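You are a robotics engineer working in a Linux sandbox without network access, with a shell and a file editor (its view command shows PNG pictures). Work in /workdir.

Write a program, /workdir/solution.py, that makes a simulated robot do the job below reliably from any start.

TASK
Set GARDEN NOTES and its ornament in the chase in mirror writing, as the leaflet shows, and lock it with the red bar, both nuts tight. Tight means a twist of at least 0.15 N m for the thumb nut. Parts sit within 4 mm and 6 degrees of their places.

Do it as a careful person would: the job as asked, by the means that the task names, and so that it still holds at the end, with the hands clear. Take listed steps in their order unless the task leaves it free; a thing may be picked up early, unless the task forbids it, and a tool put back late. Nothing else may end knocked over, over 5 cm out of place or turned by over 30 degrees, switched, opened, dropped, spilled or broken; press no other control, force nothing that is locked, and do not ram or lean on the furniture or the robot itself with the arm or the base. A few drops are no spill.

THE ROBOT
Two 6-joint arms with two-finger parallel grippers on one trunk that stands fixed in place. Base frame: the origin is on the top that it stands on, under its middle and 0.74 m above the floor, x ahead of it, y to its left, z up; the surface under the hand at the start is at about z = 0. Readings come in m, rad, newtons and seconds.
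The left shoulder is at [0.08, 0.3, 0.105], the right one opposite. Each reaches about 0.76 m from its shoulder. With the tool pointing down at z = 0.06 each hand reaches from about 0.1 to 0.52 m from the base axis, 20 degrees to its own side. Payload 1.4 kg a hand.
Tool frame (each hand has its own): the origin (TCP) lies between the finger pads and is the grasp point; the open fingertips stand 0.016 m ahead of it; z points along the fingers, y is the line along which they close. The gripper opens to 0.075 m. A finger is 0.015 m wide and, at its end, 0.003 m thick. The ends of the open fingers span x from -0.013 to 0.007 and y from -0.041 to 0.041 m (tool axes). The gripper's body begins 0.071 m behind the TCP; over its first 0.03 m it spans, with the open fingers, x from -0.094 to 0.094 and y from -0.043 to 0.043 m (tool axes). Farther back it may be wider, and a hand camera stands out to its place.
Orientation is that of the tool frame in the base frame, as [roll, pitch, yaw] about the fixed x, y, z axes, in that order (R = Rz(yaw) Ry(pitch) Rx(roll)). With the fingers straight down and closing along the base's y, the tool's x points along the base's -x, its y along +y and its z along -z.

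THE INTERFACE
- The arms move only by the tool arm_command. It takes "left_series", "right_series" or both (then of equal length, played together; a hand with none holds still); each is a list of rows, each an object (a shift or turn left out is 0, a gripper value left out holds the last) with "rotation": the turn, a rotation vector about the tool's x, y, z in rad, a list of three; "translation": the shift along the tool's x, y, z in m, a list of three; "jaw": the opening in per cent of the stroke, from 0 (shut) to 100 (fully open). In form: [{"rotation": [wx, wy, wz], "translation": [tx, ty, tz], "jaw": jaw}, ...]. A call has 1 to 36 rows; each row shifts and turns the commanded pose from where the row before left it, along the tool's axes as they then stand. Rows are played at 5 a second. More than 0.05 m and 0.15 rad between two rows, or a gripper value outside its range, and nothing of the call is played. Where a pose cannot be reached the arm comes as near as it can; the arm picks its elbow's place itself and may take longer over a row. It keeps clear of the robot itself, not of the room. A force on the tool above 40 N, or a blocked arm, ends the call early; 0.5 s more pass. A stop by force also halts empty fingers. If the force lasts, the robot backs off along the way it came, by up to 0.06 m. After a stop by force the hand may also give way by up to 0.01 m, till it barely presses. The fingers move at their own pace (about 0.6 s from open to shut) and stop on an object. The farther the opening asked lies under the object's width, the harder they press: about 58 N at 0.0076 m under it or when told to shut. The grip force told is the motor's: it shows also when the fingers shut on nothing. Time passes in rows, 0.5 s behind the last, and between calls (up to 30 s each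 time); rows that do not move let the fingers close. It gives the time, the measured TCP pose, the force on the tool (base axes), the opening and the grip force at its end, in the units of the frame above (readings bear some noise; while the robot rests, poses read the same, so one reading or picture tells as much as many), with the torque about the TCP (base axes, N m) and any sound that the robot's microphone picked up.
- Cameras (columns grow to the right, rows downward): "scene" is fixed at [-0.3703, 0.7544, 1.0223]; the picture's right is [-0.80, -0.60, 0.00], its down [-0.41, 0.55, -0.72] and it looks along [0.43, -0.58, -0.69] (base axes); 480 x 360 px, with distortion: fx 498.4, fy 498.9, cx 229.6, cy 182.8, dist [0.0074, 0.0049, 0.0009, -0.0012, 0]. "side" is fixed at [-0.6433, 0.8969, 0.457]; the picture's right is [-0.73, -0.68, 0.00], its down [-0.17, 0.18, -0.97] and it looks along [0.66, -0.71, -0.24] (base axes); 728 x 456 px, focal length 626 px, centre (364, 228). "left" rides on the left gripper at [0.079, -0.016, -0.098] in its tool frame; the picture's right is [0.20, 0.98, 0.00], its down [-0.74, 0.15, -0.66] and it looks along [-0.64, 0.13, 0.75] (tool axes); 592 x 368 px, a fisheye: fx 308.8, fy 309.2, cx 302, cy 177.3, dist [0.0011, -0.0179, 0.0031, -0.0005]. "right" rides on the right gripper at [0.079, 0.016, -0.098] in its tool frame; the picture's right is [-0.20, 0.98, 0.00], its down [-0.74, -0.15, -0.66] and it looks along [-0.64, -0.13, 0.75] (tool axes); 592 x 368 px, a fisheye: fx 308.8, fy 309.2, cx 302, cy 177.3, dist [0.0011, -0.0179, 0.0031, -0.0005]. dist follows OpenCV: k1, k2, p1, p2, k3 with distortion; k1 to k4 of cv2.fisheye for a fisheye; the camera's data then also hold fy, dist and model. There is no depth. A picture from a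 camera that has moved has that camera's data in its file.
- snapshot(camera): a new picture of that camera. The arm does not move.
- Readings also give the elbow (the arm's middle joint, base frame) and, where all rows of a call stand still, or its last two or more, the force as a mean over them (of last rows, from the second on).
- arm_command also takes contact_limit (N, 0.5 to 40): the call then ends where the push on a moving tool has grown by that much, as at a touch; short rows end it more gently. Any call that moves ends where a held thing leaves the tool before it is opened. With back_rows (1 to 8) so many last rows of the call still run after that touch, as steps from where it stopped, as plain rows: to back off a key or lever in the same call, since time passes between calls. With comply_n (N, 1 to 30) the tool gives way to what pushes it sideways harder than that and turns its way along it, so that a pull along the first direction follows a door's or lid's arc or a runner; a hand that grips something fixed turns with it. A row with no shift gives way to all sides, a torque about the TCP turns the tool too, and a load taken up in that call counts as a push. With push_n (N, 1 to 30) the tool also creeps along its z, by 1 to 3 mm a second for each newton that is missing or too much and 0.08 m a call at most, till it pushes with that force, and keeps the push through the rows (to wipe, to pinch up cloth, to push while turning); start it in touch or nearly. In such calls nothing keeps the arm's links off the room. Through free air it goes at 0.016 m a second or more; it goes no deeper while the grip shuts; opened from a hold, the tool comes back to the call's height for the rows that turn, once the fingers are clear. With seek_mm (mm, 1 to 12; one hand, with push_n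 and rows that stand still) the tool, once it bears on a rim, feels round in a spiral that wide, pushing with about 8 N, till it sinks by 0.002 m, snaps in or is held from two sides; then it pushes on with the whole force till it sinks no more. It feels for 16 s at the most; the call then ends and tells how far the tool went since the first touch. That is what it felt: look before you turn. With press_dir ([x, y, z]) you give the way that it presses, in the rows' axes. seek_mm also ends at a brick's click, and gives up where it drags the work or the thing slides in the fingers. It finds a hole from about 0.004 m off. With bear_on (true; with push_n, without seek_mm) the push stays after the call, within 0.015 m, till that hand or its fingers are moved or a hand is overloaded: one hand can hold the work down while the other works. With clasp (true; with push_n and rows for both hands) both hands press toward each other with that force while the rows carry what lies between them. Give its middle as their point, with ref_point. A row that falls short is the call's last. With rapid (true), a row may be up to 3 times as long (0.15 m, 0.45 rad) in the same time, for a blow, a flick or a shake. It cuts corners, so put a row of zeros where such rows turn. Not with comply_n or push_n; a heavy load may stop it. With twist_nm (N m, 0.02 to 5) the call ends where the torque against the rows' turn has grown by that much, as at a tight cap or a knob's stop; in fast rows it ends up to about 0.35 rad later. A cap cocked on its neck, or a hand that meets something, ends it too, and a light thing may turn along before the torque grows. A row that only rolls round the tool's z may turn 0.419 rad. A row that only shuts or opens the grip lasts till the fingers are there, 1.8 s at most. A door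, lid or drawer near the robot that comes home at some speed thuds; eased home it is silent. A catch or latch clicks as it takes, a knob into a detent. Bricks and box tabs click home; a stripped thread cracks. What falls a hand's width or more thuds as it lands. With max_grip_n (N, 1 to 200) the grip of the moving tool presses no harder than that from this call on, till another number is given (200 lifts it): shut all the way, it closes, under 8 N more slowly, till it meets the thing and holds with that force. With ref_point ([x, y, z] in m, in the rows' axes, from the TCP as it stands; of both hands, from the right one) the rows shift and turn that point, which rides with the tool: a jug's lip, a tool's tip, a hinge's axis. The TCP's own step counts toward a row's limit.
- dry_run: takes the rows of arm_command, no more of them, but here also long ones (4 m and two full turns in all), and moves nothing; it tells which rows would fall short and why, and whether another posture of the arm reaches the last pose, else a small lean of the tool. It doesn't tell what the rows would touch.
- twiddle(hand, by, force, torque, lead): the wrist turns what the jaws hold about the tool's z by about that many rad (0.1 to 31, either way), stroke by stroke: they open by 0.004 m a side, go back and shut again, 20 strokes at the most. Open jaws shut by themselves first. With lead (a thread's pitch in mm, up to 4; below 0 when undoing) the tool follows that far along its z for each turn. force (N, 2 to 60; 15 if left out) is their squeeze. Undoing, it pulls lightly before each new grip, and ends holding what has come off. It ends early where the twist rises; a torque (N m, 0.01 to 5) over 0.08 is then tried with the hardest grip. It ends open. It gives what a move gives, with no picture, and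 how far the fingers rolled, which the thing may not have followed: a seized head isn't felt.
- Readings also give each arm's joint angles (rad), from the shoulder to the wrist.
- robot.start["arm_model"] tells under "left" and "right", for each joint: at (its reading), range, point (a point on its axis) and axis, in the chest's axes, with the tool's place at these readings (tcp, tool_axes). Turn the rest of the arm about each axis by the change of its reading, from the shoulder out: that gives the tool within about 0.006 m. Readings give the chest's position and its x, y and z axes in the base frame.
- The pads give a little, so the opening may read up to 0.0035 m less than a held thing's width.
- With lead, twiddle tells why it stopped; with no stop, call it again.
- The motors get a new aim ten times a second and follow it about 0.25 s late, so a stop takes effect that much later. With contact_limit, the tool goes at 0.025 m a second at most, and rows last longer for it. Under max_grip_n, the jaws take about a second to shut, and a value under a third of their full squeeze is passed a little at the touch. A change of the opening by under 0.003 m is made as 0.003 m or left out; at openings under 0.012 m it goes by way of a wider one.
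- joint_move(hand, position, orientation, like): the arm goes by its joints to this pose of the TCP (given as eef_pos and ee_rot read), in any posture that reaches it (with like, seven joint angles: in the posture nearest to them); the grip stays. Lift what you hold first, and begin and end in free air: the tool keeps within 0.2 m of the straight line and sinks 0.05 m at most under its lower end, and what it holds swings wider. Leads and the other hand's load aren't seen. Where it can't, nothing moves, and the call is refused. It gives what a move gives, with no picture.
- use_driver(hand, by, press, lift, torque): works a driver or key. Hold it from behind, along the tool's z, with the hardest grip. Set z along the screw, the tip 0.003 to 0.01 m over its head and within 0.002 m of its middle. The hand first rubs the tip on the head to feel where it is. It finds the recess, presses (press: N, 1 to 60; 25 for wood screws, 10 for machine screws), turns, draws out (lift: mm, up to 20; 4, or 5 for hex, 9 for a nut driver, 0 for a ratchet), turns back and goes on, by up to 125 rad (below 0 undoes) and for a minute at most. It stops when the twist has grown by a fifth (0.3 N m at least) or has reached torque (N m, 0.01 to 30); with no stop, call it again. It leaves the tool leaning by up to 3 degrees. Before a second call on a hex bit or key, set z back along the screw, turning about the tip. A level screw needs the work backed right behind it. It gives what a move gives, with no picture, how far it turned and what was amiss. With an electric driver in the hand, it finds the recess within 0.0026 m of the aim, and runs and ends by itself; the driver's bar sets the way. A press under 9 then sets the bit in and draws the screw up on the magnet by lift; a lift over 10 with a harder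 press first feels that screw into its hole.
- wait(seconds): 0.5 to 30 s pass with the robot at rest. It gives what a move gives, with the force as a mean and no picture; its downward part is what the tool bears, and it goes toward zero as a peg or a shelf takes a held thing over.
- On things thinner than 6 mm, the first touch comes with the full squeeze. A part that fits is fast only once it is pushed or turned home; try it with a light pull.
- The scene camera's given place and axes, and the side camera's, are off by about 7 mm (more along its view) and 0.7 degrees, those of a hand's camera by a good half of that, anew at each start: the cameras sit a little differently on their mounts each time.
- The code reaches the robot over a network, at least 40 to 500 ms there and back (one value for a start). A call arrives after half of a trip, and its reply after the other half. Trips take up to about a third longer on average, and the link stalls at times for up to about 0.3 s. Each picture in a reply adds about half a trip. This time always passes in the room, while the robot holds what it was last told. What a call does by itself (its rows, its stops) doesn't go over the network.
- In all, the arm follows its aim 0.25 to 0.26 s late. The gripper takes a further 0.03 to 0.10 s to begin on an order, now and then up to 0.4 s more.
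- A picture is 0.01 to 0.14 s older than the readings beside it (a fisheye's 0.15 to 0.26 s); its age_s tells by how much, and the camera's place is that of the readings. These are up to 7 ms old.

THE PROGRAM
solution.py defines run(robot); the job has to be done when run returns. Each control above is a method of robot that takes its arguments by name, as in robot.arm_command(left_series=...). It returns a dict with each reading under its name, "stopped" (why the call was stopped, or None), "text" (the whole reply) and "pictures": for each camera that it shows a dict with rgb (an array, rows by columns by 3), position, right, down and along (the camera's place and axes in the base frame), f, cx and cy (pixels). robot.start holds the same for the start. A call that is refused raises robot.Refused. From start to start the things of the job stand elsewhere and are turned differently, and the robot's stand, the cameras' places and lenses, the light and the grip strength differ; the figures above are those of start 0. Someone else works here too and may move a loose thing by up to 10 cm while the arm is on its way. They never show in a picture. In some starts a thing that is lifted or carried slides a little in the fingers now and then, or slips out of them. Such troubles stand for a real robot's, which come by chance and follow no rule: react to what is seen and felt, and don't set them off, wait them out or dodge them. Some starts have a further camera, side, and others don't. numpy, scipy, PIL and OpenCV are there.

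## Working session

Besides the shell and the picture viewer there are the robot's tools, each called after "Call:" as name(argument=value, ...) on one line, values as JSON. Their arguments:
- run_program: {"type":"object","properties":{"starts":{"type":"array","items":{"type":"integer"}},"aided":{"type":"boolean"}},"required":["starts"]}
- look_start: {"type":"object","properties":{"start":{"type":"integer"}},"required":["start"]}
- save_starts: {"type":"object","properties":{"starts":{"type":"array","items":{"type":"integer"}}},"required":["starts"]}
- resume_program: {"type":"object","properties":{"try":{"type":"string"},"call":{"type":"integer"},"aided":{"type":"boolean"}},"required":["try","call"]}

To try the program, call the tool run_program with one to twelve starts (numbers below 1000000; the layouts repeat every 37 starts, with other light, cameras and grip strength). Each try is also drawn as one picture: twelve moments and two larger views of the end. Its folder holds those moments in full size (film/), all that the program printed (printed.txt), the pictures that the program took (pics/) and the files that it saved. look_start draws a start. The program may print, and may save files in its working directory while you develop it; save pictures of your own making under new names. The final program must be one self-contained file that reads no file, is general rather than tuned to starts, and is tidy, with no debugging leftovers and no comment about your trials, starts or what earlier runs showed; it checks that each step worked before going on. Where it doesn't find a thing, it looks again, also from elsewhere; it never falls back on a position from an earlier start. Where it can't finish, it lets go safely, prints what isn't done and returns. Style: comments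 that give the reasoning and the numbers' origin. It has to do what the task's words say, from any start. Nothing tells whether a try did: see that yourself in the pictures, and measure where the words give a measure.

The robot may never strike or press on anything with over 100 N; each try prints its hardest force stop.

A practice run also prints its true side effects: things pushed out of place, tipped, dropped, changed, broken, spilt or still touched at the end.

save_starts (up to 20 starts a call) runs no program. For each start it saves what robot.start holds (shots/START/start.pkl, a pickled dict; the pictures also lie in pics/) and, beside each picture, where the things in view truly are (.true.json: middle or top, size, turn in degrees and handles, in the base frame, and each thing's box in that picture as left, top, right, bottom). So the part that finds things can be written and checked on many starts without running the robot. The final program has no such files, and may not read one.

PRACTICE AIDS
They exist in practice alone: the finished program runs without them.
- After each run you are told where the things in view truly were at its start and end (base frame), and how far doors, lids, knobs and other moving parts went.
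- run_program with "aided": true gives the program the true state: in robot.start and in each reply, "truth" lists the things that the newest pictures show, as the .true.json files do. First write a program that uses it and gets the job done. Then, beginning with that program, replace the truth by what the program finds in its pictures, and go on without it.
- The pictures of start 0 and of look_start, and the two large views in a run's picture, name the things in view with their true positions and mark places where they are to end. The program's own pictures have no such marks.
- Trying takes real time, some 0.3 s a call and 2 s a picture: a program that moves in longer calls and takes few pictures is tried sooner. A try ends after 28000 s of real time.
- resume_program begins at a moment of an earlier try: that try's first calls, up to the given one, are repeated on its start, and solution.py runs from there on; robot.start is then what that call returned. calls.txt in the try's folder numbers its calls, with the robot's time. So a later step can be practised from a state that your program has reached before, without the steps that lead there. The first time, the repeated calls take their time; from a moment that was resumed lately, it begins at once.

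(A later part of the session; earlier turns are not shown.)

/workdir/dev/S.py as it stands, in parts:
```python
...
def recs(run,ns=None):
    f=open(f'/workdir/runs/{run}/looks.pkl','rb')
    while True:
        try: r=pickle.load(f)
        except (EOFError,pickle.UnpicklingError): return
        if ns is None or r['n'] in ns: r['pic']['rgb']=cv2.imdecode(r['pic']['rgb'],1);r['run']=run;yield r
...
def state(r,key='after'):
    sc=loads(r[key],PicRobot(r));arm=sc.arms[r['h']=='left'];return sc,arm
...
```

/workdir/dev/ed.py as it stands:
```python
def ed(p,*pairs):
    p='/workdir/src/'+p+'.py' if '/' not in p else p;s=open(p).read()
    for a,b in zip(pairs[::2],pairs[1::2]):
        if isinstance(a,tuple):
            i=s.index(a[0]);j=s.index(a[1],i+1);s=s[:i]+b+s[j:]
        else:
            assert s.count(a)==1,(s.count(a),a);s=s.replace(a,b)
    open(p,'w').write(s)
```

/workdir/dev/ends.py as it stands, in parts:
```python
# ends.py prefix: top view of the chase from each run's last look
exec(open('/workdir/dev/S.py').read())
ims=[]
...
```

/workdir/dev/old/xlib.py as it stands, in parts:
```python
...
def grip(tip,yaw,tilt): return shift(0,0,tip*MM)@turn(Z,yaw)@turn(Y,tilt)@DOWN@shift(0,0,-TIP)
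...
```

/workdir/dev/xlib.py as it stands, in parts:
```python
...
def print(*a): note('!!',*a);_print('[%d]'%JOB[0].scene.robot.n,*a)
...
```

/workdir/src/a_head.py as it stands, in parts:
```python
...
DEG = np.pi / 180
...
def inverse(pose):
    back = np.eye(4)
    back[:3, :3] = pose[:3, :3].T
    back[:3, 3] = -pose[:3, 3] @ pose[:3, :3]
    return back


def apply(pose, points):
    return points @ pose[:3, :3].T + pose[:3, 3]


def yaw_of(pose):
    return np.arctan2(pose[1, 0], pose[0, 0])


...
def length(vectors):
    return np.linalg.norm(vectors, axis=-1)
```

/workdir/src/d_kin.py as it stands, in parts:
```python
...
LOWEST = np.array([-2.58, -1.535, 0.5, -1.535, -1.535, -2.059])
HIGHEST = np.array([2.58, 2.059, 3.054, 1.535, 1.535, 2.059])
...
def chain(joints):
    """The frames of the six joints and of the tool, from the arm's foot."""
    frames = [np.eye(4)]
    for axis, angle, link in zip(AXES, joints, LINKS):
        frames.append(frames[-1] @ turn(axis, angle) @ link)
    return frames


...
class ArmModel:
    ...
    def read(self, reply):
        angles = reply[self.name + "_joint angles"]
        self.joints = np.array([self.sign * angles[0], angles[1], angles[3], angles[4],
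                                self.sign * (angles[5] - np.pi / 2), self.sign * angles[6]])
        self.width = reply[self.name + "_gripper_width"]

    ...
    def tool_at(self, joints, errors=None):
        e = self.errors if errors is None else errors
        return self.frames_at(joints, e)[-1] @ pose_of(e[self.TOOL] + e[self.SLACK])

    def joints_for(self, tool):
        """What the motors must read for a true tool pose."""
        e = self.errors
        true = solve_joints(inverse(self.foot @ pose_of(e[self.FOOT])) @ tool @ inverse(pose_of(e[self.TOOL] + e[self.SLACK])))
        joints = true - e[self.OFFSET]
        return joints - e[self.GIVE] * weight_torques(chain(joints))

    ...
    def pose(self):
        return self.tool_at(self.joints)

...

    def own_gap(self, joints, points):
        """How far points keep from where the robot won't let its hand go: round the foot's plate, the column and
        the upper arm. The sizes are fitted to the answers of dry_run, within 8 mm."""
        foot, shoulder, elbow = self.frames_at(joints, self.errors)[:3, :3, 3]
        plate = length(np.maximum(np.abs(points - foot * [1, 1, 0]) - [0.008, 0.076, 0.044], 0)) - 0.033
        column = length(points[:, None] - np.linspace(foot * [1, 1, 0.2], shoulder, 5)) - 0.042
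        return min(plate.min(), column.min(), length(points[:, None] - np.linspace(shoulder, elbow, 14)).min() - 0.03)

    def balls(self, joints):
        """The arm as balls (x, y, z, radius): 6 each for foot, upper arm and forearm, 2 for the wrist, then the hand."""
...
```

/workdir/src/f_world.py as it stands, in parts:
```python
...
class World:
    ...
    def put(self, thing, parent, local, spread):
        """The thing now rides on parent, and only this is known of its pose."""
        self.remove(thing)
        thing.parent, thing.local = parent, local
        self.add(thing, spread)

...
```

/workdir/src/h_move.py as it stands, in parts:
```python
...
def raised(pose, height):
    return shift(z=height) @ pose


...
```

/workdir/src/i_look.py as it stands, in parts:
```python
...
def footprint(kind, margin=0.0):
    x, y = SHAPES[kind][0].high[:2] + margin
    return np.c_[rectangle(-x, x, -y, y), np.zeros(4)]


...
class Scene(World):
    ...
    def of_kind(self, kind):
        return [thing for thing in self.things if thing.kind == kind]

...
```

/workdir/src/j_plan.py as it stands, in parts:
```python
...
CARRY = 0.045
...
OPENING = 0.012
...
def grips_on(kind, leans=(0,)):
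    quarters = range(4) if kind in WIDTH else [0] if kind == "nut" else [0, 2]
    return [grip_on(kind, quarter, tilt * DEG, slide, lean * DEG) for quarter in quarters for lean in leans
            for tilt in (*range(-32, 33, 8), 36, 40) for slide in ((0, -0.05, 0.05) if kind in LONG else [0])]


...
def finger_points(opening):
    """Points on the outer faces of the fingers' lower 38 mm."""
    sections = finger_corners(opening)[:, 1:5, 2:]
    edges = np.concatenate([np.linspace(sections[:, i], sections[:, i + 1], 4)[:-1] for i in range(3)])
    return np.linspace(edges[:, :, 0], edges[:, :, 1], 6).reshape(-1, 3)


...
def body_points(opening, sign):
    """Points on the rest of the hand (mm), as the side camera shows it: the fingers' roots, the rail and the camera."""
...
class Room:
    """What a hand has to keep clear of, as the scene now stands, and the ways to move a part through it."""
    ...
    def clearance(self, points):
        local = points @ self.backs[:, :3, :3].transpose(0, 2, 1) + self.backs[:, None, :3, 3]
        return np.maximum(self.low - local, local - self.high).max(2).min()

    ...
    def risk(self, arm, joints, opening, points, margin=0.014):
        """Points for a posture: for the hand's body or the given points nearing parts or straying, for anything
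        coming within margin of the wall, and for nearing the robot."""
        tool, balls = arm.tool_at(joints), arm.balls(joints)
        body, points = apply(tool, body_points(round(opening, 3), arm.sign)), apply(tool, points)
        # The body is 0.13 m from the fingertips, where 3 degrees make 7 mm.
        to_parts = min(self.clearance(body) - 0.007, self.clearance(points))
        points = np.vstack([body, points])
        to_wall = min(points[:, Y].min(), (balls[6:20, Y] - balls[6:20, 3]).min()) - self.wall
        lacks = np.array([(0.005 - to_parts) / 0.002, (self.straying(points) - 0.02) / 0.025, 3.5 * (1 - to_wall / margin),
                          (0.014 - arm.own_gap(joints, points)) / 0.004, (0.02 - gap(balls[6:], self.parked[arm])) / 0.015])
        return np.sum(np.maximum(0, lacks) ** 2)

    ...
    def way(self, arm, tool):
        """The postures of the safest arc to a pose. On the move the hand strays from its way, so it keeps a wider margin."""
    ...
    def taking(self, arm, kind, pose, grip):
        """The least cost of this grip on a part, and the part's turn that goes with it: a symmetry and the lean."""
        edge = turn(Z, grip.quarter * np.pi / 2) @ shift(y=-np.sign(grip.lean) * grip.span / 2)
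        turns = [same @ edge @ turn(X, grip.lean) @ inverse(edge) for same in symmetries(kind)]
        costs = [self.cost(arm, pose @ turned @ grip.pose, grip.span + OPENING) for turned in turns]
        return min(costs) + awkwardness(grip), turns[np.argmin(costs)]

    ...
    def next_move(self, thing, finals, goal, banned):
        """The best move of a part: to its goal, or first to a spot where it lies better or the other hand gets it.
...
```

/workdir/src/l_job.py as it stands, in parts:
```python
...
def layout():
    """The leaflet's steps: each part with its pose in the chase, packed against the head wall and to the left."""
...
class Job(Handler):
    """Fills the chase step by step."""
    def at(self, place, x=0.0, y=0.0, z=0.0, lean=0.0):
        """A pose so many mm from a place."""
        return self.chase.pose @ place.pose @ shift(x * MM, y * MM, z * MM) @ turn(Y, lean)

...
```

```bash
cd /workdir; grep -n -B8 -A3 "STOP.*N" runs/024_start164/log.txt | grep -v "contact\|twist" | sed -n 1,70p | cut -c1-200; sed -n 480,492p runs/024_start164/calls.txt | cut -c1-200
```

```text
536-488 1204 r take.take.shake   lag [ 0 -1 11 -4 -4  0] F [-3  4 -1] M-0.01 w32.9 
537-489 LOOK r take.take.confirm 19 chase:51/0.91   
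538-490 1207 r take.take.shake   lag [-1 -4  1  2 -3  1] F [ 1 -1 -1] M-0.03 w32.9 
539-491 LOOK r take.take.confirm 19 chase:49/0.91   
540-492 1210 r take.take.lower   lag [-4  5  5 -5 -6 -1] F [-1  0  1] M0.00 w32.9 
541-493 1213 r take.settle.shake   lag [-2 -8 11 -5 -4  1] F [0 1 0] M-0.02 w32.9 
542-494 1214 r fetch.take.take   lag [-2 -8 16 -5 -1  1] F [0 2 1] M-0.03 w20.5 
543-495 1216 r take.take.rise   lag [-4 -4 16 -1 -3 -1] F [-2  2 -2] M-0.04 w20.0 
544:496 1222 r put_down.carry.travel   lag [  230  -492   614   -66   582 -1712] F [-21  10  20] M0.05 w20.0 STOP stopped in row 21 (right hand): the force on the tool passed its limit at 69 N (the re
545-497 1223 r carry.travel.reset_aim joint_move  lag [ -2 -69  94 -69  -2   0] F [  7 -13   4] M0.00 w20.0 
546-!! stick: stopped in row 21 (right hand): the force on the tool passed its limit at 69 N (the readings are from after the stop); the commanded pose is now the measured one
547-498 1225 r free_hand.rise   lag [  0  10 -10  27  -3  -1] F [-2  2  0] M0.02 w20.0 
548:499 1227 r put_down.carry.travel   lag [ -31 -495  654 -157  358 1562] F [ 2 -3  5] M-0.06 w20.0 STOP stopped in row 2 (right hand): the force on the tool passed its limit at 40 N (the readings ar
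549-500 1228 r carry.travel.reset_aim joint_move  lag [ 0  2 12  3  5  0] F [-2  1  2] M0.02 w20.0 
550-!! stick: stopped in row 2 (right hand): the force on the tool passed its limit at 40 N (the readings are from after the stop); the commanded pose is now the measured one
551-501 1230 r free_hand.rise   lag [  4  22  -1 142  27  21] F [-2  3  6] M-0.06 w20.0 
552:502 1233 r put_down.carry.travel   lag [  -6 -509  647 -143  455 1466] F [-2 -3 12] M-0.06 w20.0 STOP stopped in row 5 (right hand): the force on the tool passed its limit at 44 N (the readings ar
553-503 1234 r carry.travel.reset_aim joint_move  lag [  1  -7   7 -11   7   0] F [ 2 -4  0] M0.01 w20.0 
554-!! stick: stopped in row 5 (right hand): the force on the tool passed its limit at 44 N (the readings are from after the stop); the commanded pose is now the measured one
555-504 1236 r free_hand.rise   lag [  6   9  16 149  24  14] F [ 2 -8  8] M0.02 w20.0 
556:505 1238 r put_down.carry.travel   lag [  34 -642  793 -143  684 1459] F [ 2 -8 10] M0.04 w20.3 STOP stopped in row 4 (right hand): the force on the tool passed its limit at 46 N (the readings are
557-506 1239 r carry.travel.reset_aim joint_move  lag [ 7 18 13 14 40 25] F [-5 -1 11] M-0.08 w20.0 
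558-!! stick: stopped in row 4 (right hand): the force on the tool passed its limit at 46 N (the readings are from after the stop); the commanded pose is now the measured one
559-507 1241 r free_hand.rise   lag [  9  -8  46 102  24  12] F [  1 -10   8] M-0.11 w20.0 
480 1187.4 s arm_command
481 1188.8 s arm_command
482 1191.4 s arm_command
483 1192.6 s arm_command
484 1194.0 s arm_command
485 1195.6 s arm_command
486 1195.8 s snapshot
487 1201.5 s arm_command
488 1204.1 s arm_command
489 1204.4 s snapshot
490 1207.2 s arm_command
491 1207.5 s snapshot
492 1210.1 s arm_command
```

```bash
cd /workdir; grep -n "TAKE stick" runs/024_start164/log.txt; cat > /tmp/t1.py <<'E'
exec(open('/workdir/dev/S.py').read())
np.set_printoptions(precision=2,suppress=True,linewidth=200)
r=next(recs('024_start164',[491]));sc,arm=state(r)
th=min(sc.of_kind('stick'),key=lambda t:length(t.pose[:2,3]-[.437,-.705]))
print(th.pose[:3,3],yaw_of(th.pose)/DEG,arm.joints,arm.pose[:3,3])
job=Job.__new__(Job);job.scene=sc;job.banned=[]
pl=layout()[14];print(pl.kind)
finals=job.finals(Room(sc),pl)
m=Room(sc,th).next_move(th,finals,job.at(pl),[]);print(m.cost,m.grip[2:],m.spot[:3,3],yaw_of(m.spot)/DEG)
g=th.pose@m.symmetry@m.grip.pose
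arm.joints=np.clip(arm.joints_for(raised(g,CARRY)),LOWEST,HIGHEST);print(arm.joints)
sc.put(th,arm,inverse(m.grip.pose),[.001]*6);arm.held,arm.grip=th,m.grip;arm.width=.02
tool=raised(m.spot,CARRY)@m.grip.pose;print('goal',arm.joints_for(tool))
for q in Room(sc).way(arm,tool): print(q,arm.tool_at(q)[:3,3]*1e3,'low',apply(arm.tool_at(q)@th.local,footprint('stick'))[:,2].min()*1e3)
E
python3 /tmp/t1.py
```

```text
96:TAKE stick right 2 0  cost 0.9 [185.5 -38.3] 
107:TAKE stick right 2 0  cost 0.9 [ 441.3 -153.1] 
348:TAKE stick right 2 8  cost 3.4 [171.4  44. ] 
534:TAKE stick right 0 8 L cost 11.0 [ 436.7 -705. ] spot[ 400. -640.]
566:TAKE stick right 2 8  cost 4.9 [ 400.  -619.4] 
[ 0.44 -0.7  -0.  ] 20.242345512185757 [-0.93  0.8   1.04  0.98 -0.03  1.76] [ 0.43 -0.7   0.05]
stick
10.942990974298377 (2, 0.13962634015954636, 0, 0.22689280275926285) [ 0.4  -0.62  0.  ] 29.999999999999996
[-0.93  0.8   0.98  1.04 -0.03  1.77]
goal [-0.91  0.68  1.16  1.21 -0.1   1.62]
[-0.93  0.77  1.02  1.07 -0.05  1.74] [ 426.31 -684.63   66.18] low 44.794760644902425
[-0.92  0.75  1.05  1.11 -0.07  1.71] [ 419.77 -668.41   65.85] low 44.78270547361073
[-0.92  0.72  1.09  1.14 -0.08  1.68] [ 412.89 -652.42   65.51] low 44.81541633174909
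[-0.92  0.7   1.13  1.18 -0.09  1.65] [ 405.66 -636.66   65.17] low 44.892183224109786
[-0.91  0.68  1.16  1.21 -0.1   1.62] [ 398.09 -621.14   64.83] low 45.00934530423601
```

```bash
cd /workdir; grep -B7 -A16 "REFUSED" runs/024_start166/log.txt | cut -c1-260; echo; grep -B5 -A6 "REFUSED" runs/024_start154/log.txt | cut -c1-260
```

```text
554 LOOK r start_nut.hover.follow 19 chase:64/0.86 nut*:18/0.95 held[-1.9 -0.1 -0.2  0.   0.1 -0. ]  
555 1136 r hover.settle.shake  H[ 3.1 -0.7 12.4 -0.2 -0.2 50.2] lag [-1 -5 21 -3 12 10] F [-2 -1  0] M-0.04 w21.4 
556 1138 r hover.settle.shake  H[ 2.2 -2.  14.9 -0.4 -0.3 50.1] lag [ 2 -4 30 -9 12 11] F [-1  0  0] M0.02 w21.4 
557 1141 r hover.settle.shake  H[ 0.1  0.3 11.5  0.2 -0.1 50. ] lag [ 2 -4 18 -6 12  8] F [3 0 1] M0.04 w21.4 
558 1144 r set_nut.start_nut.shake  H[ 1.5 -1.5  8.9 -0.2 -0.2 50.1] lag [  2  -4  27 -10  11  10] F [1 0 1] M0.02 w21.4 
559 1161 r set_nut.start_nut  H[ 0.3  0.1  3.6 -0.4 -0.7 50.5] lag [ 5  5 -8 19 18 20] F [4 1 6] M-0.03 w21.4 
560 1162 r set_nut.start_nut.reset_aim joint_move H[ 1.2 -0.3  4.  -0.7 -0.8 50.5] lag [-1  3 -3  6  0  0] F [5 3 4] M-0.01 w21.4 
561 set_nut.screw.twist arm_command REFUSED row 1 steps farther than a row can; nothing moved
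!! nut: row 1 steps farther than a row can; nothing moved
562 1163 r free_hand  T[-2.1 -3.  26.8] lag [ -72    9    8   25  291 3613] F [-2 -2  0] M0.01 w29.3 
563 1164 r rise.aims_for.reset_aim joint_move T[-1.9 -3.2 26.8] lag [0 0 0 1 0 0] F [0 0 0] M0.03 w29.3 
564 1165 r free_hand.rise  T[-4.  -0.8 52.2] lag [ 1 -3 -7  8  9  7] F [ 1  1 -1] M0.02 w29.3 
565 1167 r set_nut.screw.travel  T[-4.9  1.3 49.5] lag [ 2  4 -4 -2  7  3] F [-2 -2  0] M0.01 w34.4 
566 LOOK r set_nut.screw 19 chase:70/0.88   
567 1169 r set_nut.screw.lower  T[-5.4  0.8 36.7] lag [  3  16  38 -56   0   3] F [-3 -2 -1] M-0.01 w34.4 STOP stopped in row 7 (right hand): the force on the tool changed by as much as was asked; the commanded pose now l
568 1170 r screw.lower.reset_aim joint_move T[-5.4  0.8 36.7] lag [0 0 0 0 0 0] F [-1  0  1] M0.00 w34.4 
569 1172 r set_nut.screw.lower  T[-6.8  2.3 35. ] lag [  0  25  17 -42  -6   2] F [3 1 4] M0.03 w34.4 STOP stopped in row 4 (right hand): the force on the tool changed by as much as was asked; the commanded pose now l
570 1172 r screw.lower.reset_aim joint_move T[-6.4  1.9 35.5] lag [0 0 2 0 0 0] F [-3 -1  0] M0.02 w34.4 
!! nut: something is in the way, 8 mm too high
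571 1173 r free_hand.rise  T[-7.8  3.7 52. ] lag [-1 -3 -8 11  6  3] F [ 0 -1 -2] M0.01 w34.4 
572 1175 r set_nut.screw.travel  T[-4.9  0.8 49.8] lag [-1  2 -2 -3 -2 -1] F [-3 -1 -1] M0.02 w34.4 
573 LOOK r set_nut.screw 19 chase:70/0.85   
574 1178 r set_nut.screw.lower  T[-7.3  2.8 35.1] lag [ -2  18  28 -55 -11  -5] F [1 1 3] M0.00 w34.4 STOP stopped in row 7 (right hand): the force on the tool changed by as much as was asked; the commanded pose now l
575 1178 r screw.lower.reset_aim joint_move T[-7.3  2.8 35.1] lag [0 0 0 0 0 0] F [1 1 3] M0.01 w34.4 

606 LOOK r start_nut.hover.follow 19 chase:32/0.61 D:62/0.55 leaf:84/0.58 stick:40/0.22 bar:62/0.48 nut*:28/0.89 held[ 0.6 -0.   0.8 -0.  -0.  -0. ]  
607 1328 r hover.settle.shake  H[  -0.4    0.1   12.4   -0.3   -0.  -110. ] lag [ 1  0  3 -2  6 -1] F [-1 -1 -1] M0.01 w21.1 
608 1331 r set_nut.start_nut.shake  H[   1.5    1.6    8.1    0.3    0.3 -110.3] lag [ 4  3  1 -2 -2 -2] F [1 2 1] M-0.04 w21.1 
609 1348 r set_nut.start_nut  H[  -0.7   -2.1    2.7    1.6    2.2 -109.6] lag [-27  15 -46  51 -31 -21] F [-2 -2  8] M0.01 w21.1 
610 1349 r set_nut.start_nut.reset_aim joint_move H[  -0.5   -0.9    4.     1.9    2.5 -109.6] lag [ 0  2  1  0 -6  0] F [ 0 -1  3] M0.01 w21.1 
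611 set_nut.screw.twist arm_command REFUSED row 1 steps farther than a row can; nothing moved
!! nut: row 1 steps farther than a row can; nothing moved
612 1350 r free_hand  T[-1.1 -4.6 27.1] lag [-429   -2   -1    7 -302 3769] F [-1 -1 -1] M0.01 w29.1 
613 1351 r rise.aims_for.reset_aim joint_move T[-1.4 -4.8 27.3] lag [-2  0  0  0 -2  0] F [-1 -2  0] M0.02 w29.1 
614 1353 r free_hand.rise  T[-1.3 -2.9 55.3] lag [ 3 -5 -4 12  1  0] F [ 0  0 -2] M0.01 w29.1 
615 1359 r screw.travel.park   lag [ 6 -5  0 12 14 27] F [ 1 -1  2] M0.04 w29.1 
616 1360 l travel.aims_for.reset_aim joint_move  lag [0 0 0 0 2 1] F [0 0 0] M-0.01 w33.8 
```

```bash
cd /workdir; grep -A75 "REFUSED" runs/024_start166/log.txt | tail -58 | grep -v reset_aim | cut -c1-150; cat src/c_parts.py | sed -n 1,102p
```

```text
!! nut: something is in the way, 7 mm too high
578 1182 r free_hand.rise  T[-9.5  4.6 51.6] lag [ 1 -3 -9 11  7  7] F [ 0  0 -1] M0.01 w34.4 
579 1184 r set_nut.screw.travel  T[-5.3  0.9 51.6] lag [-2  4  2 -8 -5 -2] F [-3 -2  0] M-0.02 w34.4 
580 LOOK r set_nut.screw 19 chase:70/0.87   
581 1186 r set_nut.screw.lower  T[-6.4  1.5 35.5] lag [ -3  18  29 -49 -13  -7] F [-3 -2 -1] M0.00 w34.4 STOP stopped in row 7 (right hand): the force
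583 1188 r set_nut.screw.lower  T[-7.1  1.8 31.1] lag [ -2  18  11 -31 -15  -7] F [ 0 -1 -2] M-0.03 w34.4 STOP stopped in row 4 (right hand): the forc
!! nut: something is in the way, 3 mm too high
585 1190 r free_hand.rise  T[-8.7  3.2 52.2] lag [ 0 -3 -7 10  6  7] F [ 1  0 -1] M0.02 w34.4 
586 1192 r set_nut.screw.travel  T[-5.6 -0.1 52.4] lag [ 0  4  3 -7 -6 -3] F [-2 -1  0] M0.01 w34.4 
587 LOOK r set_nut.screw 19 chase:71/0.88   
588 1194 r set_nut.screw.lower  T[-5.4  0.6 35.2] lag [ -3  11  37 -52 -13  -8] F [-3 -1  0] M-0.01 w34.4 STOP stopped in row 7 (right hand): the forc
590 1196 r set_nut.screw.lower  T[-5.1  0.5 25. ] lag [ -3   3   7 -14 -11  -8] F [0 0 1] M0.01 w34.4 
591 1199 r grasp.settle.shake  T[-5.2  0.2 24.7] lag [ 1  0 -2 -1 -2  2] F [0 0 0] M0.00 w34.4 
592 1202 r grasp.settle.shake  T[-3.4 -0.7 24.2] lag [-2 -4 -2  3 -5 -1] F [3 1 0] M0.02 w34.4 
593 1204 r grasp.settle.shake  T[-2.7 -2.  28.6] lag [ 1  3  0  1 -2  0] F [0 0 1] M-0.01 w34.4 
594 LOOK r set_nut.screw.grasp 19 chase:67/0.77   
595 1206 r set_nut.screw.grasp  T[-1.  -2.3 28.5] lag [-3 -1  5 -2 -4  0] F [-2 -2  0] M0.02 w21.2 
596 1212 r set_nut.screw.twist  T[ 3.1  1.  27.8] lag [-1  0  7 -1  3 13] F [2 0 7] M0.04 w21.2 
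597 1213 r set_nut.screw  T[ 2.8  1.2 27.3] lag [-1  0  5 -1  3  9] F [0 0 0] M0.03 w34.4 
598 1219 r set_nut.screw  T[-2.5 -1.  26.7] lag [ -3   1  -6  11  -9 -34] F [2 1 0] M0.00 w34.4 
599 1222 r grasp.settle.shake  T[-1.9 -0.4 26.5] lag [-3 -3  3 -5 -5 -2] F [3 1 0] M0.02 w34.4 
600 LOOK r set_nut.screw.grasp 19 chase:68/0.77 G:60/0.55   
601 1223 r set_nut.screw.grasp  T[-2.6 -3.4 26.3] lag [-1 -1 -1  7 -4 -1] F [3 0 1] M0.04 w21.4 
602 1229 r set_nut.screw.twist  T[ 2.9  0.2 25.4] lag [  0 -12  16  -8   0  15] F [1 1 0] M0.01 w21.4 
603 1230 r set_nut.screw  T[ 3.  -0.  25.9] lag [  0 -12  18 -11   0   6] F [-1  0 -2] M0.04 w34.4 
604 1237 r set_nut.screw  T[-1.4 -4.  28.4] lag [  0  -8  13  -1  -7 -24] F [1 0 0] M-0.07 w34.4 
605 1239 r grasp.settle.shake  T[-2.7 -2.  27.8] lag [  0  -4   9 -12  -6   1] F [3 2 0] M0.00 w34.4 
606 LOOK r set_nut.screw.grasp 19 chase:67/0.74   
607 1241 r set_nut.screw.grasp  T[-0.6 -2.2 26.9] lag [ 0 -4  7 -5 -4  1] F [2 1 0] M0.02 w21.2 
608 1247 r set_nut.screw.twist  T[ 2.4  0.1 26.3] lag [  1 -11  20 -15  -2  16] F [0 0 0] M0.00 w21.2 
609 1248 r set_nut.screw  T[ 1.9  0.5 25.3] lag [  1 -11  16 -15  -2   4] F [2 2 0] M0.03 w34.4 
610 1254 r set_nut.screw  T[-1.4 -3.3 27.2] lag [  0 -13  20 -10  -7 -32] F [3 1 0] M-0.01 w34.4 
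611 1257 r grasp.settle.shake  T[-1.8 -2.  26.5] lag [  0  -6  11 -11  -5  -1] F [ 2 -1 -1] M-0.02 w34.4 
612 1258 r set_nut.screw.grasp  T[-0.7 -2.8 26.9] lag [ 0 -5 11 -6 -3  1] F [4 1 2] M0.01 w21.2 
613 1264 r set_nut.screw.twist  T[ 1.8 -0.2 26.1] lag [  4 -10  19 -15   1  18] F [2 0 0] M0.04 w21.2 
614 1265 r set_nut.screw  T[ 1.7 -0.2 26.1] lag [  4 -10  19 -17   1   9] F [0 0 0] M0.00 w34.4 
615 1272 r set_nut.screw  T[-1.4 -4.5 27.4] lag [  2 -15  26 -11  -7 -32] F [ 3  1 -1] M0.00 w34.4 
616 1274 r grasp.settle.shake  T[-1.8 -1.5 26.9] lag [  0  -6  15 -17  -3  -1] F [2 1 0] M0.01 w34.4 
617 1275 r set_nut.screw.grasp  T[-1.3 -3.3 26.9] lag [  2  -6  15 -10  -3   1] F [-1  1  0] M0.03 w21.2 
618 1282 r set_nut.screw.twist  T[ 2.4 -0.4 26.4] lag [  4 -12  27 -22   3  17] F [0 0 0] M0.03 w21.2 
619 1283 r set_nut.screw  T[ 2.4  1.4 25.2] lag [  1  -8  16 -18   3   6] F [-1 -1  0] M0.02 w34.4 
620 1289 r set_nut.screw  T[-1.9 -5.8 28.4] lag [  5 -15  33 -18  -6 -32] F [2 1 0] M-0.01 w34.4 
621 1291 r grasp.settle.shake  T[-2.1 -4.7 27.5] lag [  5  -9  25 -20  -4   1] F [1 2 0] M0.02 w34.4 
622 1294 r grasp.settle.shake  T[-0.9 -3.8 27.9] lag [  4  -8  27 -19  -3   1] F [-2 -2 -2] M-0.04 w34.4 
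623 1296 r grasp.settle.shake  T[-1.  -3.6 27.9] lag [  5  -8  30 -22  -2   1] F [-2 -1 -1] M0.01 w34.4 
624 1299 r grasp.settle.shake  T[-0.7 -2.8 26.9] lag [  3  -8  29 -20  -2   1] F [-2 -1 -1] M-0.01 w34.4 
625 LOOK r set_nut.screw.grasp 19 chase:67/0.75 G:60/0.58   
626 1300 r set_nut.screw.grasp  T[-2.6 -1.8 25.4] lag [  3  -6  24 -16  -2   1] F [3 2 3] M-0.02 w21.4 
627 1307 r set_nut.screw.twist  T[ 2.   0.8 24.8] lag [  4  -6  21 -15   1  13] F [-1  0  1] M0.04 w21.2 
628 1308 r set_nut.screw  T[ 1.4  0.9 24.8] lag [  6  -6  21 -17   3  13] F [ 1 -1  0] M0.04 w34.4 
629 1314 r set_nut.screw  T[-3.9 -3.6 25.5] lag [  8 -12  26 -15  -6 -32] F [ 2  1 -1] M-0.04 w34.4 
630 1317 r grasp.settle.shake  T[-3.2 -1.6 26.5] lag [  4  -5  24 -24  -6  -4] F [1 0 0] M0.01 w34.4 
631 1318 r set_nut.screw.grasp  T[-1.8 -1.5 25.1] lag [  2  -4  17 -13  -4  -3] F [4 1 3] M0.02 w21.4 
632 1324 r set_nut.screw.twist  T[ 2.4  1.4 24.7] lag [  2  -7  25 -22  -1  12] F [1 1 3] M0.04 w21.2 
WIDTH = dict(N=32, E=20, D=26, R=24, A=30, G=27, leaf=35, S=21, T=23, O=29)
BLOCK_LENGTH, BLOCK_BODY, BLOCK_TOP = 34, 20.4, 23.3
STICK_LENGTH, STICK_WIDTH, STICK_TOP = 160, 21, 12.8
BAR_WIDTH, BAR_TOP, BAR_HOLE = 24, 9.8, 3.4
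NUT_RADIUS, NUT_BOSS, NUT_TOP, NUT_HOLE = 11, 3.2, 12, 3.1
# The chase, from its middle: outer half sizes, inner faces of the side and head walls, where the side walls end.
CHASE_X, CHASE_Y, SIDE, HEAD, WALL_END = 91, 85.2, 80.9, 75.1, -56
FLOOR, WALL_TOP = 7.6, 17.2
STUD_X, STUD_Y, STUD_RADIUS, STUD_TOP = 55, -69, 3, 26.6

TABLE, WOOD, INK, STICK, RED, BRASS, PLATE, WALL, HOLE, OTHER = range(10)

# Pictures are balanced so that the table is grey. For each pair of materials (inside an outline, outside it),
# the mix of R, G, B that is higher inside. Mixes of colour, not of brightness, are blind to shadows and gloss.
YELLOWER, BRIGHTER, REDDER = np.array([3, 0, -2.1]), np.array([0.5, 0.5, 0.5]), np.array([1, -1.8, 0.3])
CONTRAST = np.zeros((10, 10, 3))
CONTRAST[(INK, PLATE, WALL), TABLE] = CONTRAST[INK, (WOOD, STICK)] = -YELLOWER
CONTRAST[np.ix_((WOOD, STICK, BRASS), (PLATE, WALL))] = YELLOWER
CONTRAST[np.ix_((INK, WALL), (PLATE,))] = -BRIGHTER
CONTRAST[STICK, TABLE] = 3.3, -3.7, 0
CONTRAST[RED, (TABLE, PLATE)] = REDDER
CONTRAST[RED, STICK] = 0.5, -2.5, 1.5
CONTRAST[BRASS, TABLE] = 0.5, 0.8, -1.8
CONTRAST[BRASS, RED] = 0, 1.8, -1.5
CONTRAST[HOLE, (RED, BRASS)] = -1.5, 0, 0


def rectangle(x0, x1, y0, y1):
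    return np.array([(x1, y1), (x0, y1), (x0, y0), (x1, y0)], float)


def circle(x, y, radius, corners=20):
    angles = np.arange(corners) * 2 * np.pi / corners
    return np.c_[x + radius * np.cos(angles), y + radius * np.sin(angles)]


class Prism:
    """An upright solid of one material, given in mm, with a point every so often along its outline."""

    def __init__(self, loops, foot, top, material, spacing):
        self.loops, self.material = loops, material
        starts = np.vstack(loops)
        sides = np.vstack([np.roll(loop, -1, 0) for loop in loops]) - starts
        self.low, self.high = np.r_[starts.min(0), foot] * MM, np.r_[starts.max(0), top] * MM
        self.plan = None
        if len(starts) > 4:
            self.plan = np.zeros(np.ceil(np.ptp(starts, axis=0) * 5)[::-1].astype(int) + 2, np.uint8)
            cv2.fillPoly(self.plan, [np.int32((loop - starts.min(0)) * 80) for loop in loops], 1, shift=4)
        counts = np.ceil(length(sides) / spacing).astype(int)
        self.side = np.repeat(np.arange(len(starts)), counts)
        self.share = np.concatenate([(np.arange(n) + 0.5) / n for n in counts])
        self.outline = (starts[self.side] + sides[self.side] * self.share[:, None]) * MM
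        self.tangent = (sides / length(sides)[:, None])[self.side]
        self.quarter = np.rint(np.arctan2(*self.tangent.T) / (np.pi / 2)) % 4

    def silhouette(self, eye):
        """Outline points, tangents and quarters: at the foot where the side faces the eye, else at the top.

        The plate's side mirrors the table, so its foot does not show."""
        facing = ((eye[:2] - self.outline) * self.tangent[:, ::-1]) @ [1, -1] > 0
        height = np.where(facing, self.low[Z], self.high[Z])
        k = ~facing if self.material == PLATE else slice(None)
        return np.c_[self.outline, height][k], np.c_[self.tangent, 0 * height][k], self.quarter[k]

    def hit(self, eye, rays):
        """How far each ray runs till it meets the prism."""
        a, b = (self.low - eye) / rays, (self.high - eye) / rays
        enter, leave = np.minimum(a, b).max(1), np.maximum(a, b).min(1)
        reach = np.where((0 < enter) & (enter < leave), enter, np.inf)
        k = np.flatnonzero(reach < np.inf)
        if self.plan is not None and len(k):
            steps = np.linspace(enter[k], leave[k], 7).T
            cells = np.rint((eye[:2] + steps[..., None] * rays[k, None, :2] - self.low[:2]) * 5000).astype(int)
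            reach[k] = np.where(self.plan[cells[..., 1], cells[..., 0]], steps, np.inf).min(1)
        return reach


def make_shapes():
    shapes = {}
    for kind, width in WIDTH.items():
        loops = [np.array([p.split(",") for p in loop.split()], float) for loop in GLYPHS[kind].split("|")]
        body = rectangle(-width / 2, width / 2, -BLOCK_LENGTH / 2, BLOCK_LENGTH / 2)
        shapes[kind] = [Prism([body], 0, BLOCK_BODY, WOOD, 3), Prism(loops, BLOCK_BODY, BLOCK_TOP, INK, 1.5)]
    half = STICK_LENGTH / 2
    shapes["stick"] = [Prism([rectangle(-half, half, -STICK_WIDTH / 2, STICK_WIDTH / 2)], 0, STICK_TOP, STICK, 3)]
    shapes["bar"] = [Prism([rectangle(-half, half, -BAR_WIDTH / 2, BAR_WIDTH / 2)], 0, BAR_TOP, RED, 3)]
    shapes["bar"] += [Prism([circle(x, 0, BAR_HOLE, 12)], BAR_TOP, BAR_TOP + 0.01, HOLE, 3) for x in (-STUD_X, STUD_X)]
    shapes["nut"] = [Prism([circle(0, 0, NUT_RADIUS, 28)], NUT_BOSS, NUT_TOP, BRASS, 3),
                     Prism([circle(0, 0, NUT_HOLE, 12)], NUT_TOP, NUT_TOP + 0.01, HOLE, 3)]
    walls = [(-CHASE_X, -SIDE, WALL_END, CHASE_Y), (SIDE, CHASE_X, WALL_END, CHASE_Y), (-SIDE, SIDE, HEAD, CHASE_Y)]
    shapes["chase"] = [Prism([rectangle(-CHASE_X, CHASE_X, -CHASE_Y, CHASE_Y)], 0, FLOOR, PLATE, 4)]
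    shapes["chase"] += [Prism([rectangle(*wall)], FLOOR, WALL_TOP, WALL, 4) for wall in walls]
    return shapes


SHAPES = make_shapes()
LONG = {"stick", "bar", "chase"}
# The turn after which a part is the same again.
PERIOD = {kind: np.pi if kind in ("N", "O", "stick", "bar") else 2 * np.pi for kind in SHAPES}
PERIOD["nut"] = DEG
```

```bash
cd /workdir; grep -n "TAKE O\|^!! O\|DONE.* O" runs/024_start183/log.txt | cut -c1-150; grep -n "TAKE G\|^!! G" runs/024_start164/log.txt | cut -c1-150;  grep -n "TAKE leaf\|^!! leaf" runs/024_start158/log.txt | cut -c1-150; grep -A3 -m3 "short" runs/024_start183/texts.txt | cut -c1-400; grep -o "fell short[^;]*;\|falls short[^;]*;\|out of reach[^;]*;" runs/024_start183/texts.txt | sed 's/[0-9]\+/N/g' | sort | uniq -c | sort -rn | head
```

```text
414:TAKE O right 0 16  cost 6.6 [ 119.  -381.3] 
444:!! O: the right hand stays 23 mm short
446:TAKE O right 0 16  cost 9.8 [ 119.2 -381.2] 
474:!! O: the right hand stays 22 mm short
476:TAKE O right 2 16  cost 10.9 [ 119.  -381.1] spot[ 160. -320.]
502:!! O: the right hand stays 8 mm short
504:TAKE O right 0 16  cost 13.9 [ 119.1 -381.2] 
532:!! O: the right hand stays 21 mm short
534:TAKE O right 2 16  cost 15.3 [ 119.2 -381.1] spot[ 160. -320.]
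560:!! O: the right hand stays 8 mm short
562:TAKE O right 0 16  cost 18.2 [ 119.3 -381.2] 
590:!! O: the right hand stays 21 mm short
592:TAKE O right 2 16  cost 18.9 [ 119.4 -381. ] spot[ 160. -320.]
618:!! O: the right hand stays 7 mm short
620:TAKE O right 0 16  cost 22.1 [ 119.2 -380.9] 
646:!! O: the right hand stays 7 mm short
648:TAKE O right 2 36  cost 23.1 [ 119.5 -380.9] spot[ 200. -260.]
663:TAKE O right 0 8  cost 0.4 [ 200.1 -257. ] 
682:DONE 12 O [-0.2 -0.   0.  -0.   0.  -0.2] 129/0.81
294:TAKE G right 1 16  cost 5.1 [ 149.4 -263.4] spot[ 220. -340.]
320:!! G: the right hand stays 6 mm short
322:TAKE G right 2 24  cost 7.5 [ 149.7 -263.7] 
297:TAKE leaf left 0 8  cost 4.3 [161.5 273.1] 
325:!! leaf: the left hand stays 14 mm short
327:TAKE leaf left 1 8  cost 5.3 [161.5 272.8] spot[260. 160.]
341:TAKE leaf left 0 0  cost 0.5 [257.2 160.3] 
left hand out of reach, approached as far as the arm can: row 2 (row 2: the arm would meet the robot's body; short by 0.006 m and 0.035 rad)
right_eef_pos: [0.1712, -0.2995, 0.1691]
right_ee_rot: [3.14, 0.197, 3.14]
right_contact_force: [-0.2, 0.7, -0.2]
--
left hand out of reach, approached as far as the arm can: row 2 (row 2: the arm would meet the robot's body; short by 0.004 m and 0.017 rad)
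right_eef_pos: [0.1712, -0.2995, 0.1691]
right_ee_rot: [3.14, 0.197, 3.14]
right_contact_force: [0.2, -0.1, 0.7]
--
right hand out of reach, approached as far as the arm can: row 1 (row 1: the arm would meet the robot's body; short by 0.013 m and 0.0 rad)
right joints allow a turn about the tool's z of: [0.0, -0.698]
chest position: [-0.0001, -0.0003, 0.1051]
chest axes: [[1.0, 0.0, 0.0], [0.0, 1.0, 0.0], [0.0, 0.0, 1.0]]
     70 out of reach, approached as far as the arm can: row N (row N: the arm would meet the robot's body;
```

```bash
cd /workdir; sed -n 414,446p runs/024_start183/log.txt | cut -c1-130; cat dev/selffit.py; cat > /tmp/t2.py <<'E'
exec(open('/workdir/dev/S.py').read())
np.set_printoptions(precision=2,suppress=True,linewidth=200)
for run,kind,xy,h in (('024_start183','O',(.119,-.381),0),('024_start164','G',(.149,-.263),0),('024_start158','leaf',(.161,.273),1)):
    for r in recs(run):
        sc,arm=state(r)
        th=[t for t in sc.of_kind(kind) if length(t.pose[:2,3]-xy)<.01]
        if th and 'confirm' in r['tag'] and length(arm.pose[:2,3]-xy)<.04: break
    th=th[0];room=Room(sc,th);print(run,r['n'],yaw_of(th.pose)/DEG)
    for q in range(4):
        o=[]
        for g in grips_on(kind):
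            if g.quarter==q:
                c,s=room.taking(arm,kind,th.pose,g)
                if c<30:
                    tool=th.pose@s@g.pose;j=arm.joints_for(tool);op=round(g.span+OPENING,3)
                    o.append('%d:c%.1f gap%.0f'%(round(g.tilt/DEG),c,1e3*arm.own_gap(j,apply(tool,np.vstack([body_points(op,arm.sign),finger_points(op)])))))
        print(q,o)
E
python3 /tmp/t2.py
```

```text
TAKE O right 0 16  cost 6.6 [ 119.  -381.3] 
374 941 l take.travel.park   lag [  9 -10   6  11  12  22] F [ 0 -1  0] M0.03 w45.6 
375 942 r travel.aims_for.reset_aim joint_move  lag [ 0  0  0  0 -2  0] F [0 0 0] M0.01 w45.6 
376 947 r take.take.travel   lag [-7 -6  4 -8  9 -4] F [1 0 1] M0.01 w45.6 
377 948 r take.take.shake   lag [ -4  22  40 -68   9  -4] F [1 1 2] M0.00 w45.6 
378 949 r take.shake.reset_aim joint_move  lag [ 0 -2  0  2  1  0] F [ 0  0 -1] M0.00 w45.6 
379 LOOK r take.take.confirm 19 chase:12/0.83   
380 951 r take.take.shake   lag [  4  14  37 -58  12  -5] F [0 0 0] M-0.01 w45.6 
381 952 r take.shake.reset_aim joint_move  lag [0 0 0 0 0 0] F [0 0 0] M0.04 w45.6 
382 LOOK r take.take.confirm 19 chase:12/0.82   
383 954 r take.take.shake   lag [  5  15  36 -56  13  -3] F [ 0 -1  0] M0.00 w45.6 
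384 956 r take.shake.reset_aim joint_move  lag [0 0 0 0 0 0] F [ 0 -1  0] M0.00 w45.6 
385 LOOK r take.take.confirm 19 chase:12/0.82   
386 958 r take.take.shake   lag [  5  15  35 -56  13  -2] F [ 0  0 -1] M-0.01 w45.6 
387 959 r take.shake.reset_aim joint_move  lag [0 0 0 0 0 0] F [0 0 1] M0.03 w45.6 
388 LOOK r take.take.confirm 19 chase:12/0.81   
389 961 r take.take.lower   lag [  10   59  100 -165   20   -3] F [-1  1  0] M-0.04 w45.6 
390 962 r take.lower.reset_aim joint_move  lag [0 2 0 0 0 0] F [0 1 0] M0.00 w45.6 
391 963 r take.settle.shake   lag [   8   55   95 -156   14   -2] F [1 0 0] M0.02 w45.6 
392 964 r settle.shake.reset_aim joint_move  lag [0 0 0 0 0 0] F [0 0 0] M0.01 w45.6 
393 966 r take.settle.reset_aim joint_move  lag [0 0 0 0 0 0] F [ 1  0 -1] M-0.02 w45.6 
394 967 r take.settle.shake   lag [   8   55   95 -156   14   -2] F [-1  1  0] M-0.01 w45.6 
395 968 r settle.shake.reset_aim joint_move  lag [0 0 0 0 0 0] F [-1 -1  0] M-0.03 w45.6 
396 969 r take.settle.reset_aim joint_move  lag [0 0 0 0 0 0] F [0 0 0] M0.03 w45.6 
397 970 r take.settle.shake   lag [   8   55   95 -156   14   -2] F [0 0 0] M-0.02 w45.6 
398 972 r settle.shake.reset_aim joint_move  lag [0 0 0 0 0 0] F [ 0  0 -1] M0.05 w45.6 
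399 973 r take.settle.reset_aim joint_move  lag [0 0 0 0 0 0] F [ 0  0 -1] M0.00 w45.6 
400 974 r take.settle.shake   lag [   8   55   95 -156   14   -2] F [ 0  1 -1] M0.00 w45.6 
401 975 r settle.shake.reset_aim joint_move  lag [0 0 0 0 0 0] F [0 0 0] M-0.02 w45.6 
402 976 r take.settle.reset_aim joint_move  lag [0 0 0 0 0 0] F [0 0 0] M-0.05 w45.6 
!! O: the right hand stays 23 mm short
403 978 r free_hand.rise   lag [ 2 -5 -1  7  0  1] F [ 0  1 -1] M-0.09 w45.6 
TAKE O right 0 16  cost 9.8 [ 119.2 -381.2] 
exec(open('/workdir/dev/S.py').read())
import re
D=[d for f in glob.glob('/workdir/runs/023*/selfmap.pkl') for d in pickle.load(open(f,'rb'))]
arm=ArmModel('right');B=[]
for d in D:
    m=re.search(r'fall short: row ([\d, ]+)',d['text']);bad=set(int(x) for x in m.group(1).replace(',',' ').split()) if m else set()
    J=[solve_joints(inverse(arm.foot)@p) for p in d['poses']]
    for i in range(3,30):
        if i not in bad and i+1 in bad and leeway(J[i]).min()>.0 and leeway(J[i-1]).min()>0:
            B.append((d['w'],d['par'],J[i-1],J[i],d['poses'][i-1],d['poses'][i]));break
def to_self(w,j):
    P=apply(arm.tool_at(j),np.vstack([body_points(w,1),finger_points(w)]));b=arm.balls(j)[:12]
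    d=length(P[:,None]-b[:,:3])-b[:,3];k=np.unravel_index(d.argmin(),d.shape);return d.min(),k[1],np.vstack([body_points(w,1),finger_points(w)])[k[0]]
if __name__=='__main__':
    print(len(B))
    G=np.array([to_self(b[0],b[3])[0] for b in B])*1e3
    print(np.percentile(G,[0,5,25,50,75,95,100]))
    for i in np.argsort(-G)[:len(B):len(B)//45]:
        b=B[i];g,k,p=to_self(b[0],b[3]);print('%.0f'%(g*1e3),k,p*1e3,b[0],np.round(np.array(b[1][:4])/DEG),b[1][4],'r %.0f'%(length((b[5]@shift(z=TIP)-arm.foot)[:2,3])*1e3),np.round(b[3]*100))
024_start183 379 170.51977198269486
0 ['-8:c28.2 gap-7', '0:c25.9 gap-6', '8:c16.5 gap-2', '16:c5.7 gap5', '24:c10.0 gap3', '32:c11.9 gap2', '36:c9.9 gap4', '40:c9.7 gap5']
1 []
2 ['-8:c28.2 gap-7', '0:c25.9 gap-6', '8:c16.5 gap-2', '16:c5.7 gap5', '24:c10.0 gap3', '32:c11.9 gap2', '36:c9.9 gap4', '40:c9.7 gap5']
3 []
024_start164 276 -90.08970861005362
0 []
1 ['-8:c19.8 gap-3', '0:c14.3 gap-1', '8:c5.6 gap5', '16:c2.5 gap9', '24:c3.3 gap9', '32:c3.4 gap12', '36:c4.6 gap14', '40:c8.0 gap15']
2 ['8:c29.5 gap-8', '16:c10.2 gap2', '24:c5.6 gap6', '32:c6.7 gap6', '36:c7.6 gap6', '40:c9.7 gap4']
3 []
024_start158 275 -59.073487417409204
0 ['-16:c21.4 gap-4', '-8:c17.9 gap-3', '0:c14.3 gap-1', '8:c3.8 gap6', '16:c0.9 gap12', '24:c1.7 gap12', '32:c3.0 gap14', '36:c4.0 gap15', '40:c5.1 gap16']
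1 ['-16:c21.9 gap-4', '-8:c6.1 gap5', '0:c0.7 gap15', '8:c0.7 gap25', '16:c1.1 gap36', '24:c2.0 gap46', '32:c3.4 gap45', '36:c4.4 gap45', '40:c7.0 gap44']
2 []
3 []
```

```bash
cd /workdir; python3 - <<'E'
exec(open('/workdir/dev/ed.py').read())
ed('d_kin',('    def own_gap(self','        plate = '),'''    def own_gap(self, joints, points):
        """How far points of the hand keep from where the robot, going by its motors, won't let them go: round the
        foot's plate, the column and the upper arm. The sizes are fitted to the answers of dry_run, within 8 mm."""
        frames = self.foot @ np.array(chain(joints))
        (foot, shoulder, elbow), points = frames[:3, :3, 3], apply(frames[-1], points)
''')
E
sed -i 's/apply(tool,np.vstack(\[body_points(op,arm.sign),finger_points(op)\]))/np.vstack([body_points(op,arm.sign),finger_points(op)])/; s/c<30/c<1e9/' /tmp/t2.py
python3 - <<'E'
exec(open('/workdir/dev/ed.py').read())
ed('j_plan',('        body, points = apply(tool, body_points','        lacks = '),'''        body = body_points(round(opening, 3), arm.sign)
        to_self = arm.own_gap(joints, np.vstack([body, points]))
        body, points = apply(tool, body), apply(tool, points)
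        # The body is 0.13 m from the fingertips, where 3 degrees make 7 mm.
        to_parts = min(self.clearance(body) - 0.007, self.clearance(points))
        points = np.vstack([body, points])
        to_wall = min(points[:, Y].min(), (balls[6:20, Y] - balls[6:20, 3]).min()) - self.wall
''','(0.014 - arm.own_gap(joints, points)) / 0.004','(0.014 - to_self) / 0.004')
E
python3 /tmp/t2.py; sed -n 646,664p runs/024_start183/log.txt | cut -c1-130
```

```text
024_start183 379 170.51977198269486
0 ['-32:c142.0 gap-33', '-24:c100.3 gap-26', '-16:c53.6 gap-15', '-8:c25.1 gap-6', '0:c28.0 gap-7', '8:c17.9 gap-3', '16:c4.5 gap6', '24:c8.6 gap4', '32:c10.7 gap3', '36:c8.8 gap5', '40:c9.7 gap5']
1 ['-32:c118.2 gap-29', '-24:c94.4 gap-24', '-16:c57.0 gap-16', '-8:c37.5 gap-8', '0:c123.7 gap-30', '8:c100.6 gap-26', '16:c104.6 gap-26', '24:c102.8 gap-26', '32:c124.7 gap-30', '36:c109.8 gap-27', '40:c94.6 gap-24']
2 ['-32:c142.0 gap-33', '-24:c100.3 gap-26', '-16:c53.6 gap-15', '-8:c25.1 gap-6', '0:c28.0 gap-7', '8:c17.9 gap-3', '16:c4.5 gap6', '24:c8.6 gap4', '32:c10.7 gap3', '36:c8.8 gap5', '40:c9.7 gap5']
3 ['-32:c118.2 gap-29', '-24:c94.4 gap-24', '-16:c57.0 gap-16', '-8:c37.5 gap-8', '0:c123.7 gap-30', '8:c100.6 gap-26', '16:c104.6 gap-26', '24:c102.8 gap-26', '32:c124.7 gap-30', '36:c109.8 gap-27', '40:c94.6 gap-24']
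024_start164 276 -90.08970861005362
0 ['-8:c69.4 gap-19', '0:c59.3 gap-17', '8:c58.3 gap-16', '16:c46.7 gap-13', '24:c67.1 gap-18', '32:c83.2 gap-22', '36:c92.3 gap-22', '40:c107.8 gap-21']
1 ['-32:c130.5 gap-31', '-24:c69.0 gap-18', '-16:c31.6 gap-8', '-8:c48.4 gap-13', '0:c45.4 gap-13', '8:c21.6 gap-4', '16:c23.4 gap-5', '24:c18.3 gap-2', '32:c10.4 gap3', '36:c8.4 gap6', '40:c8.9 gap10']
2 ['-32:c44.6 gap-12', '-24:c36.8 gap-10', '-16:c33.8 gap-9', '-8:c28.9 gap-7', '0:c18.0 gap-3', '8:c7.7 gap3', '16:c1.4 gap11', '24:c1.5 gap16', '32:c2.6 gap15', '36:c3.3 gap14', '40:c4.2 gap12']
3 ['8:c99.3 gap-25']
024_start158 275 -59.073487417409204
0 ['-32:c146.6 gap-34', '-24:c89.1 gap-23', '-16:c46.3 gap-13', '-8:c21.3 gap-4', '0:c14.4 gap-1', '8:c3.7 gap6', '16:c1.4 gap10', '24:c3.5 gap8', '32:c4.4 gap9', '36:c4.9 gap10', '40:c5.3 gap12']
1 ['-32:c117.0 gap-29', '-24:c77.2 gap-21', '-16:c43.9 gap-12', '-8:c22.7 gap-5', '0:c5.7 gap5', '8:c0.7 gap16', '16:c1.1 gap27', '24:c2.0 gap31', '32:c3.4 gap32', '36:c4.4 gap33', '40:c7.0 gap34']
2 ['8:c115.6 gap-29', '16:c139.7 gap-33', '24:c121.1 gap-29', '32:c143.1 gap-33', '36:c143.7 gap-33', '40:c144.3 gap-33']
3 ['0:c114.1 gap-28', '8:c103.8 gap-26', '16:c110.4 gap-27', '24:c94.8 gap-24', '32:c143.2 gap-33', '36:c143.8 gap-33', '40:c144.5 gap-33']
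!! O: the right hand stays 7 mm short
591 1212 r free_hand.rise   lag [ 2 -2 -3 11  0  0] F [-1  0 -2] M0.01 w45.6 
TAKE O right 2 36  cost 23.1 [ 119.5 -380.9] spot[ 200. -260.]
592 1216 r take.take.travel   lag [-2 -2  0 11 -7  7] F [2 0 0] M0.06 w45.6 
593 1219 r take.take.shake   lag [-1  0  2 -5 -4  1] F [-1 -1  1] M0.02 w45.6 
594 LOOK r take.take.confirm 19    
595 1222 r take.take.lower   lag [  2   5  -2  -9 -10  -1] F [0 0 1] M-0.01 w45.6 
596 1225 r take.settle.shake   lag [ 1  1 -2  4 -6  0] F [1 0 0] M0.03 w45.6 
597 1228 r take.settle.shake   lag [ 0  2 -4  3 -4  2] F [ 1 -1 -1] M0.00 w45.6 
598 1229 r fetch.take.take   lag [-2  2 -4  3 -4  2] F [0 0 0] M0.00 w33.0 
599 1231 r take.take.rise   lag [ 1  1 -3 15 -1  1] F [ 0  0 -1] M0.01 w33.0 
600 1240 r put_down.carry.travel   lag [ -3  -2   4 -13 -15   7] F [1 1 0] M0.02 w33.0 
601 1243 r put_down.carry.travel   lag [  2  -2   4 -11 -13   9] F [ 2 -1  0] M0.03 w33.0 
602 1246 r fetch.put_down.lower   lag [  0   0   1 -27   5   6] F [ 0 -3  4] M0.01 w33.0 
603 1247 r fetch.put_down.release   lag [-4  2 -1 -6  7  0] F [ 1 -1  1] M0.00 w45.9 
604 1249 r put_down.release.rise   lag [-7 -1 -3 14 -3 -3] F [ 0 -1 -2] M0.01 w45.9 
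605 LOOK r fetch.put_down.release 19 chase:16/0.90   
TAKE O right 0 8  cost 0.4 [ 200.1 -257. ] 
606 1258 r take.take.travel   lag [ -1  -3   1  -7   4 -12] F [0 0 0] M-0.04 w45.9 
```

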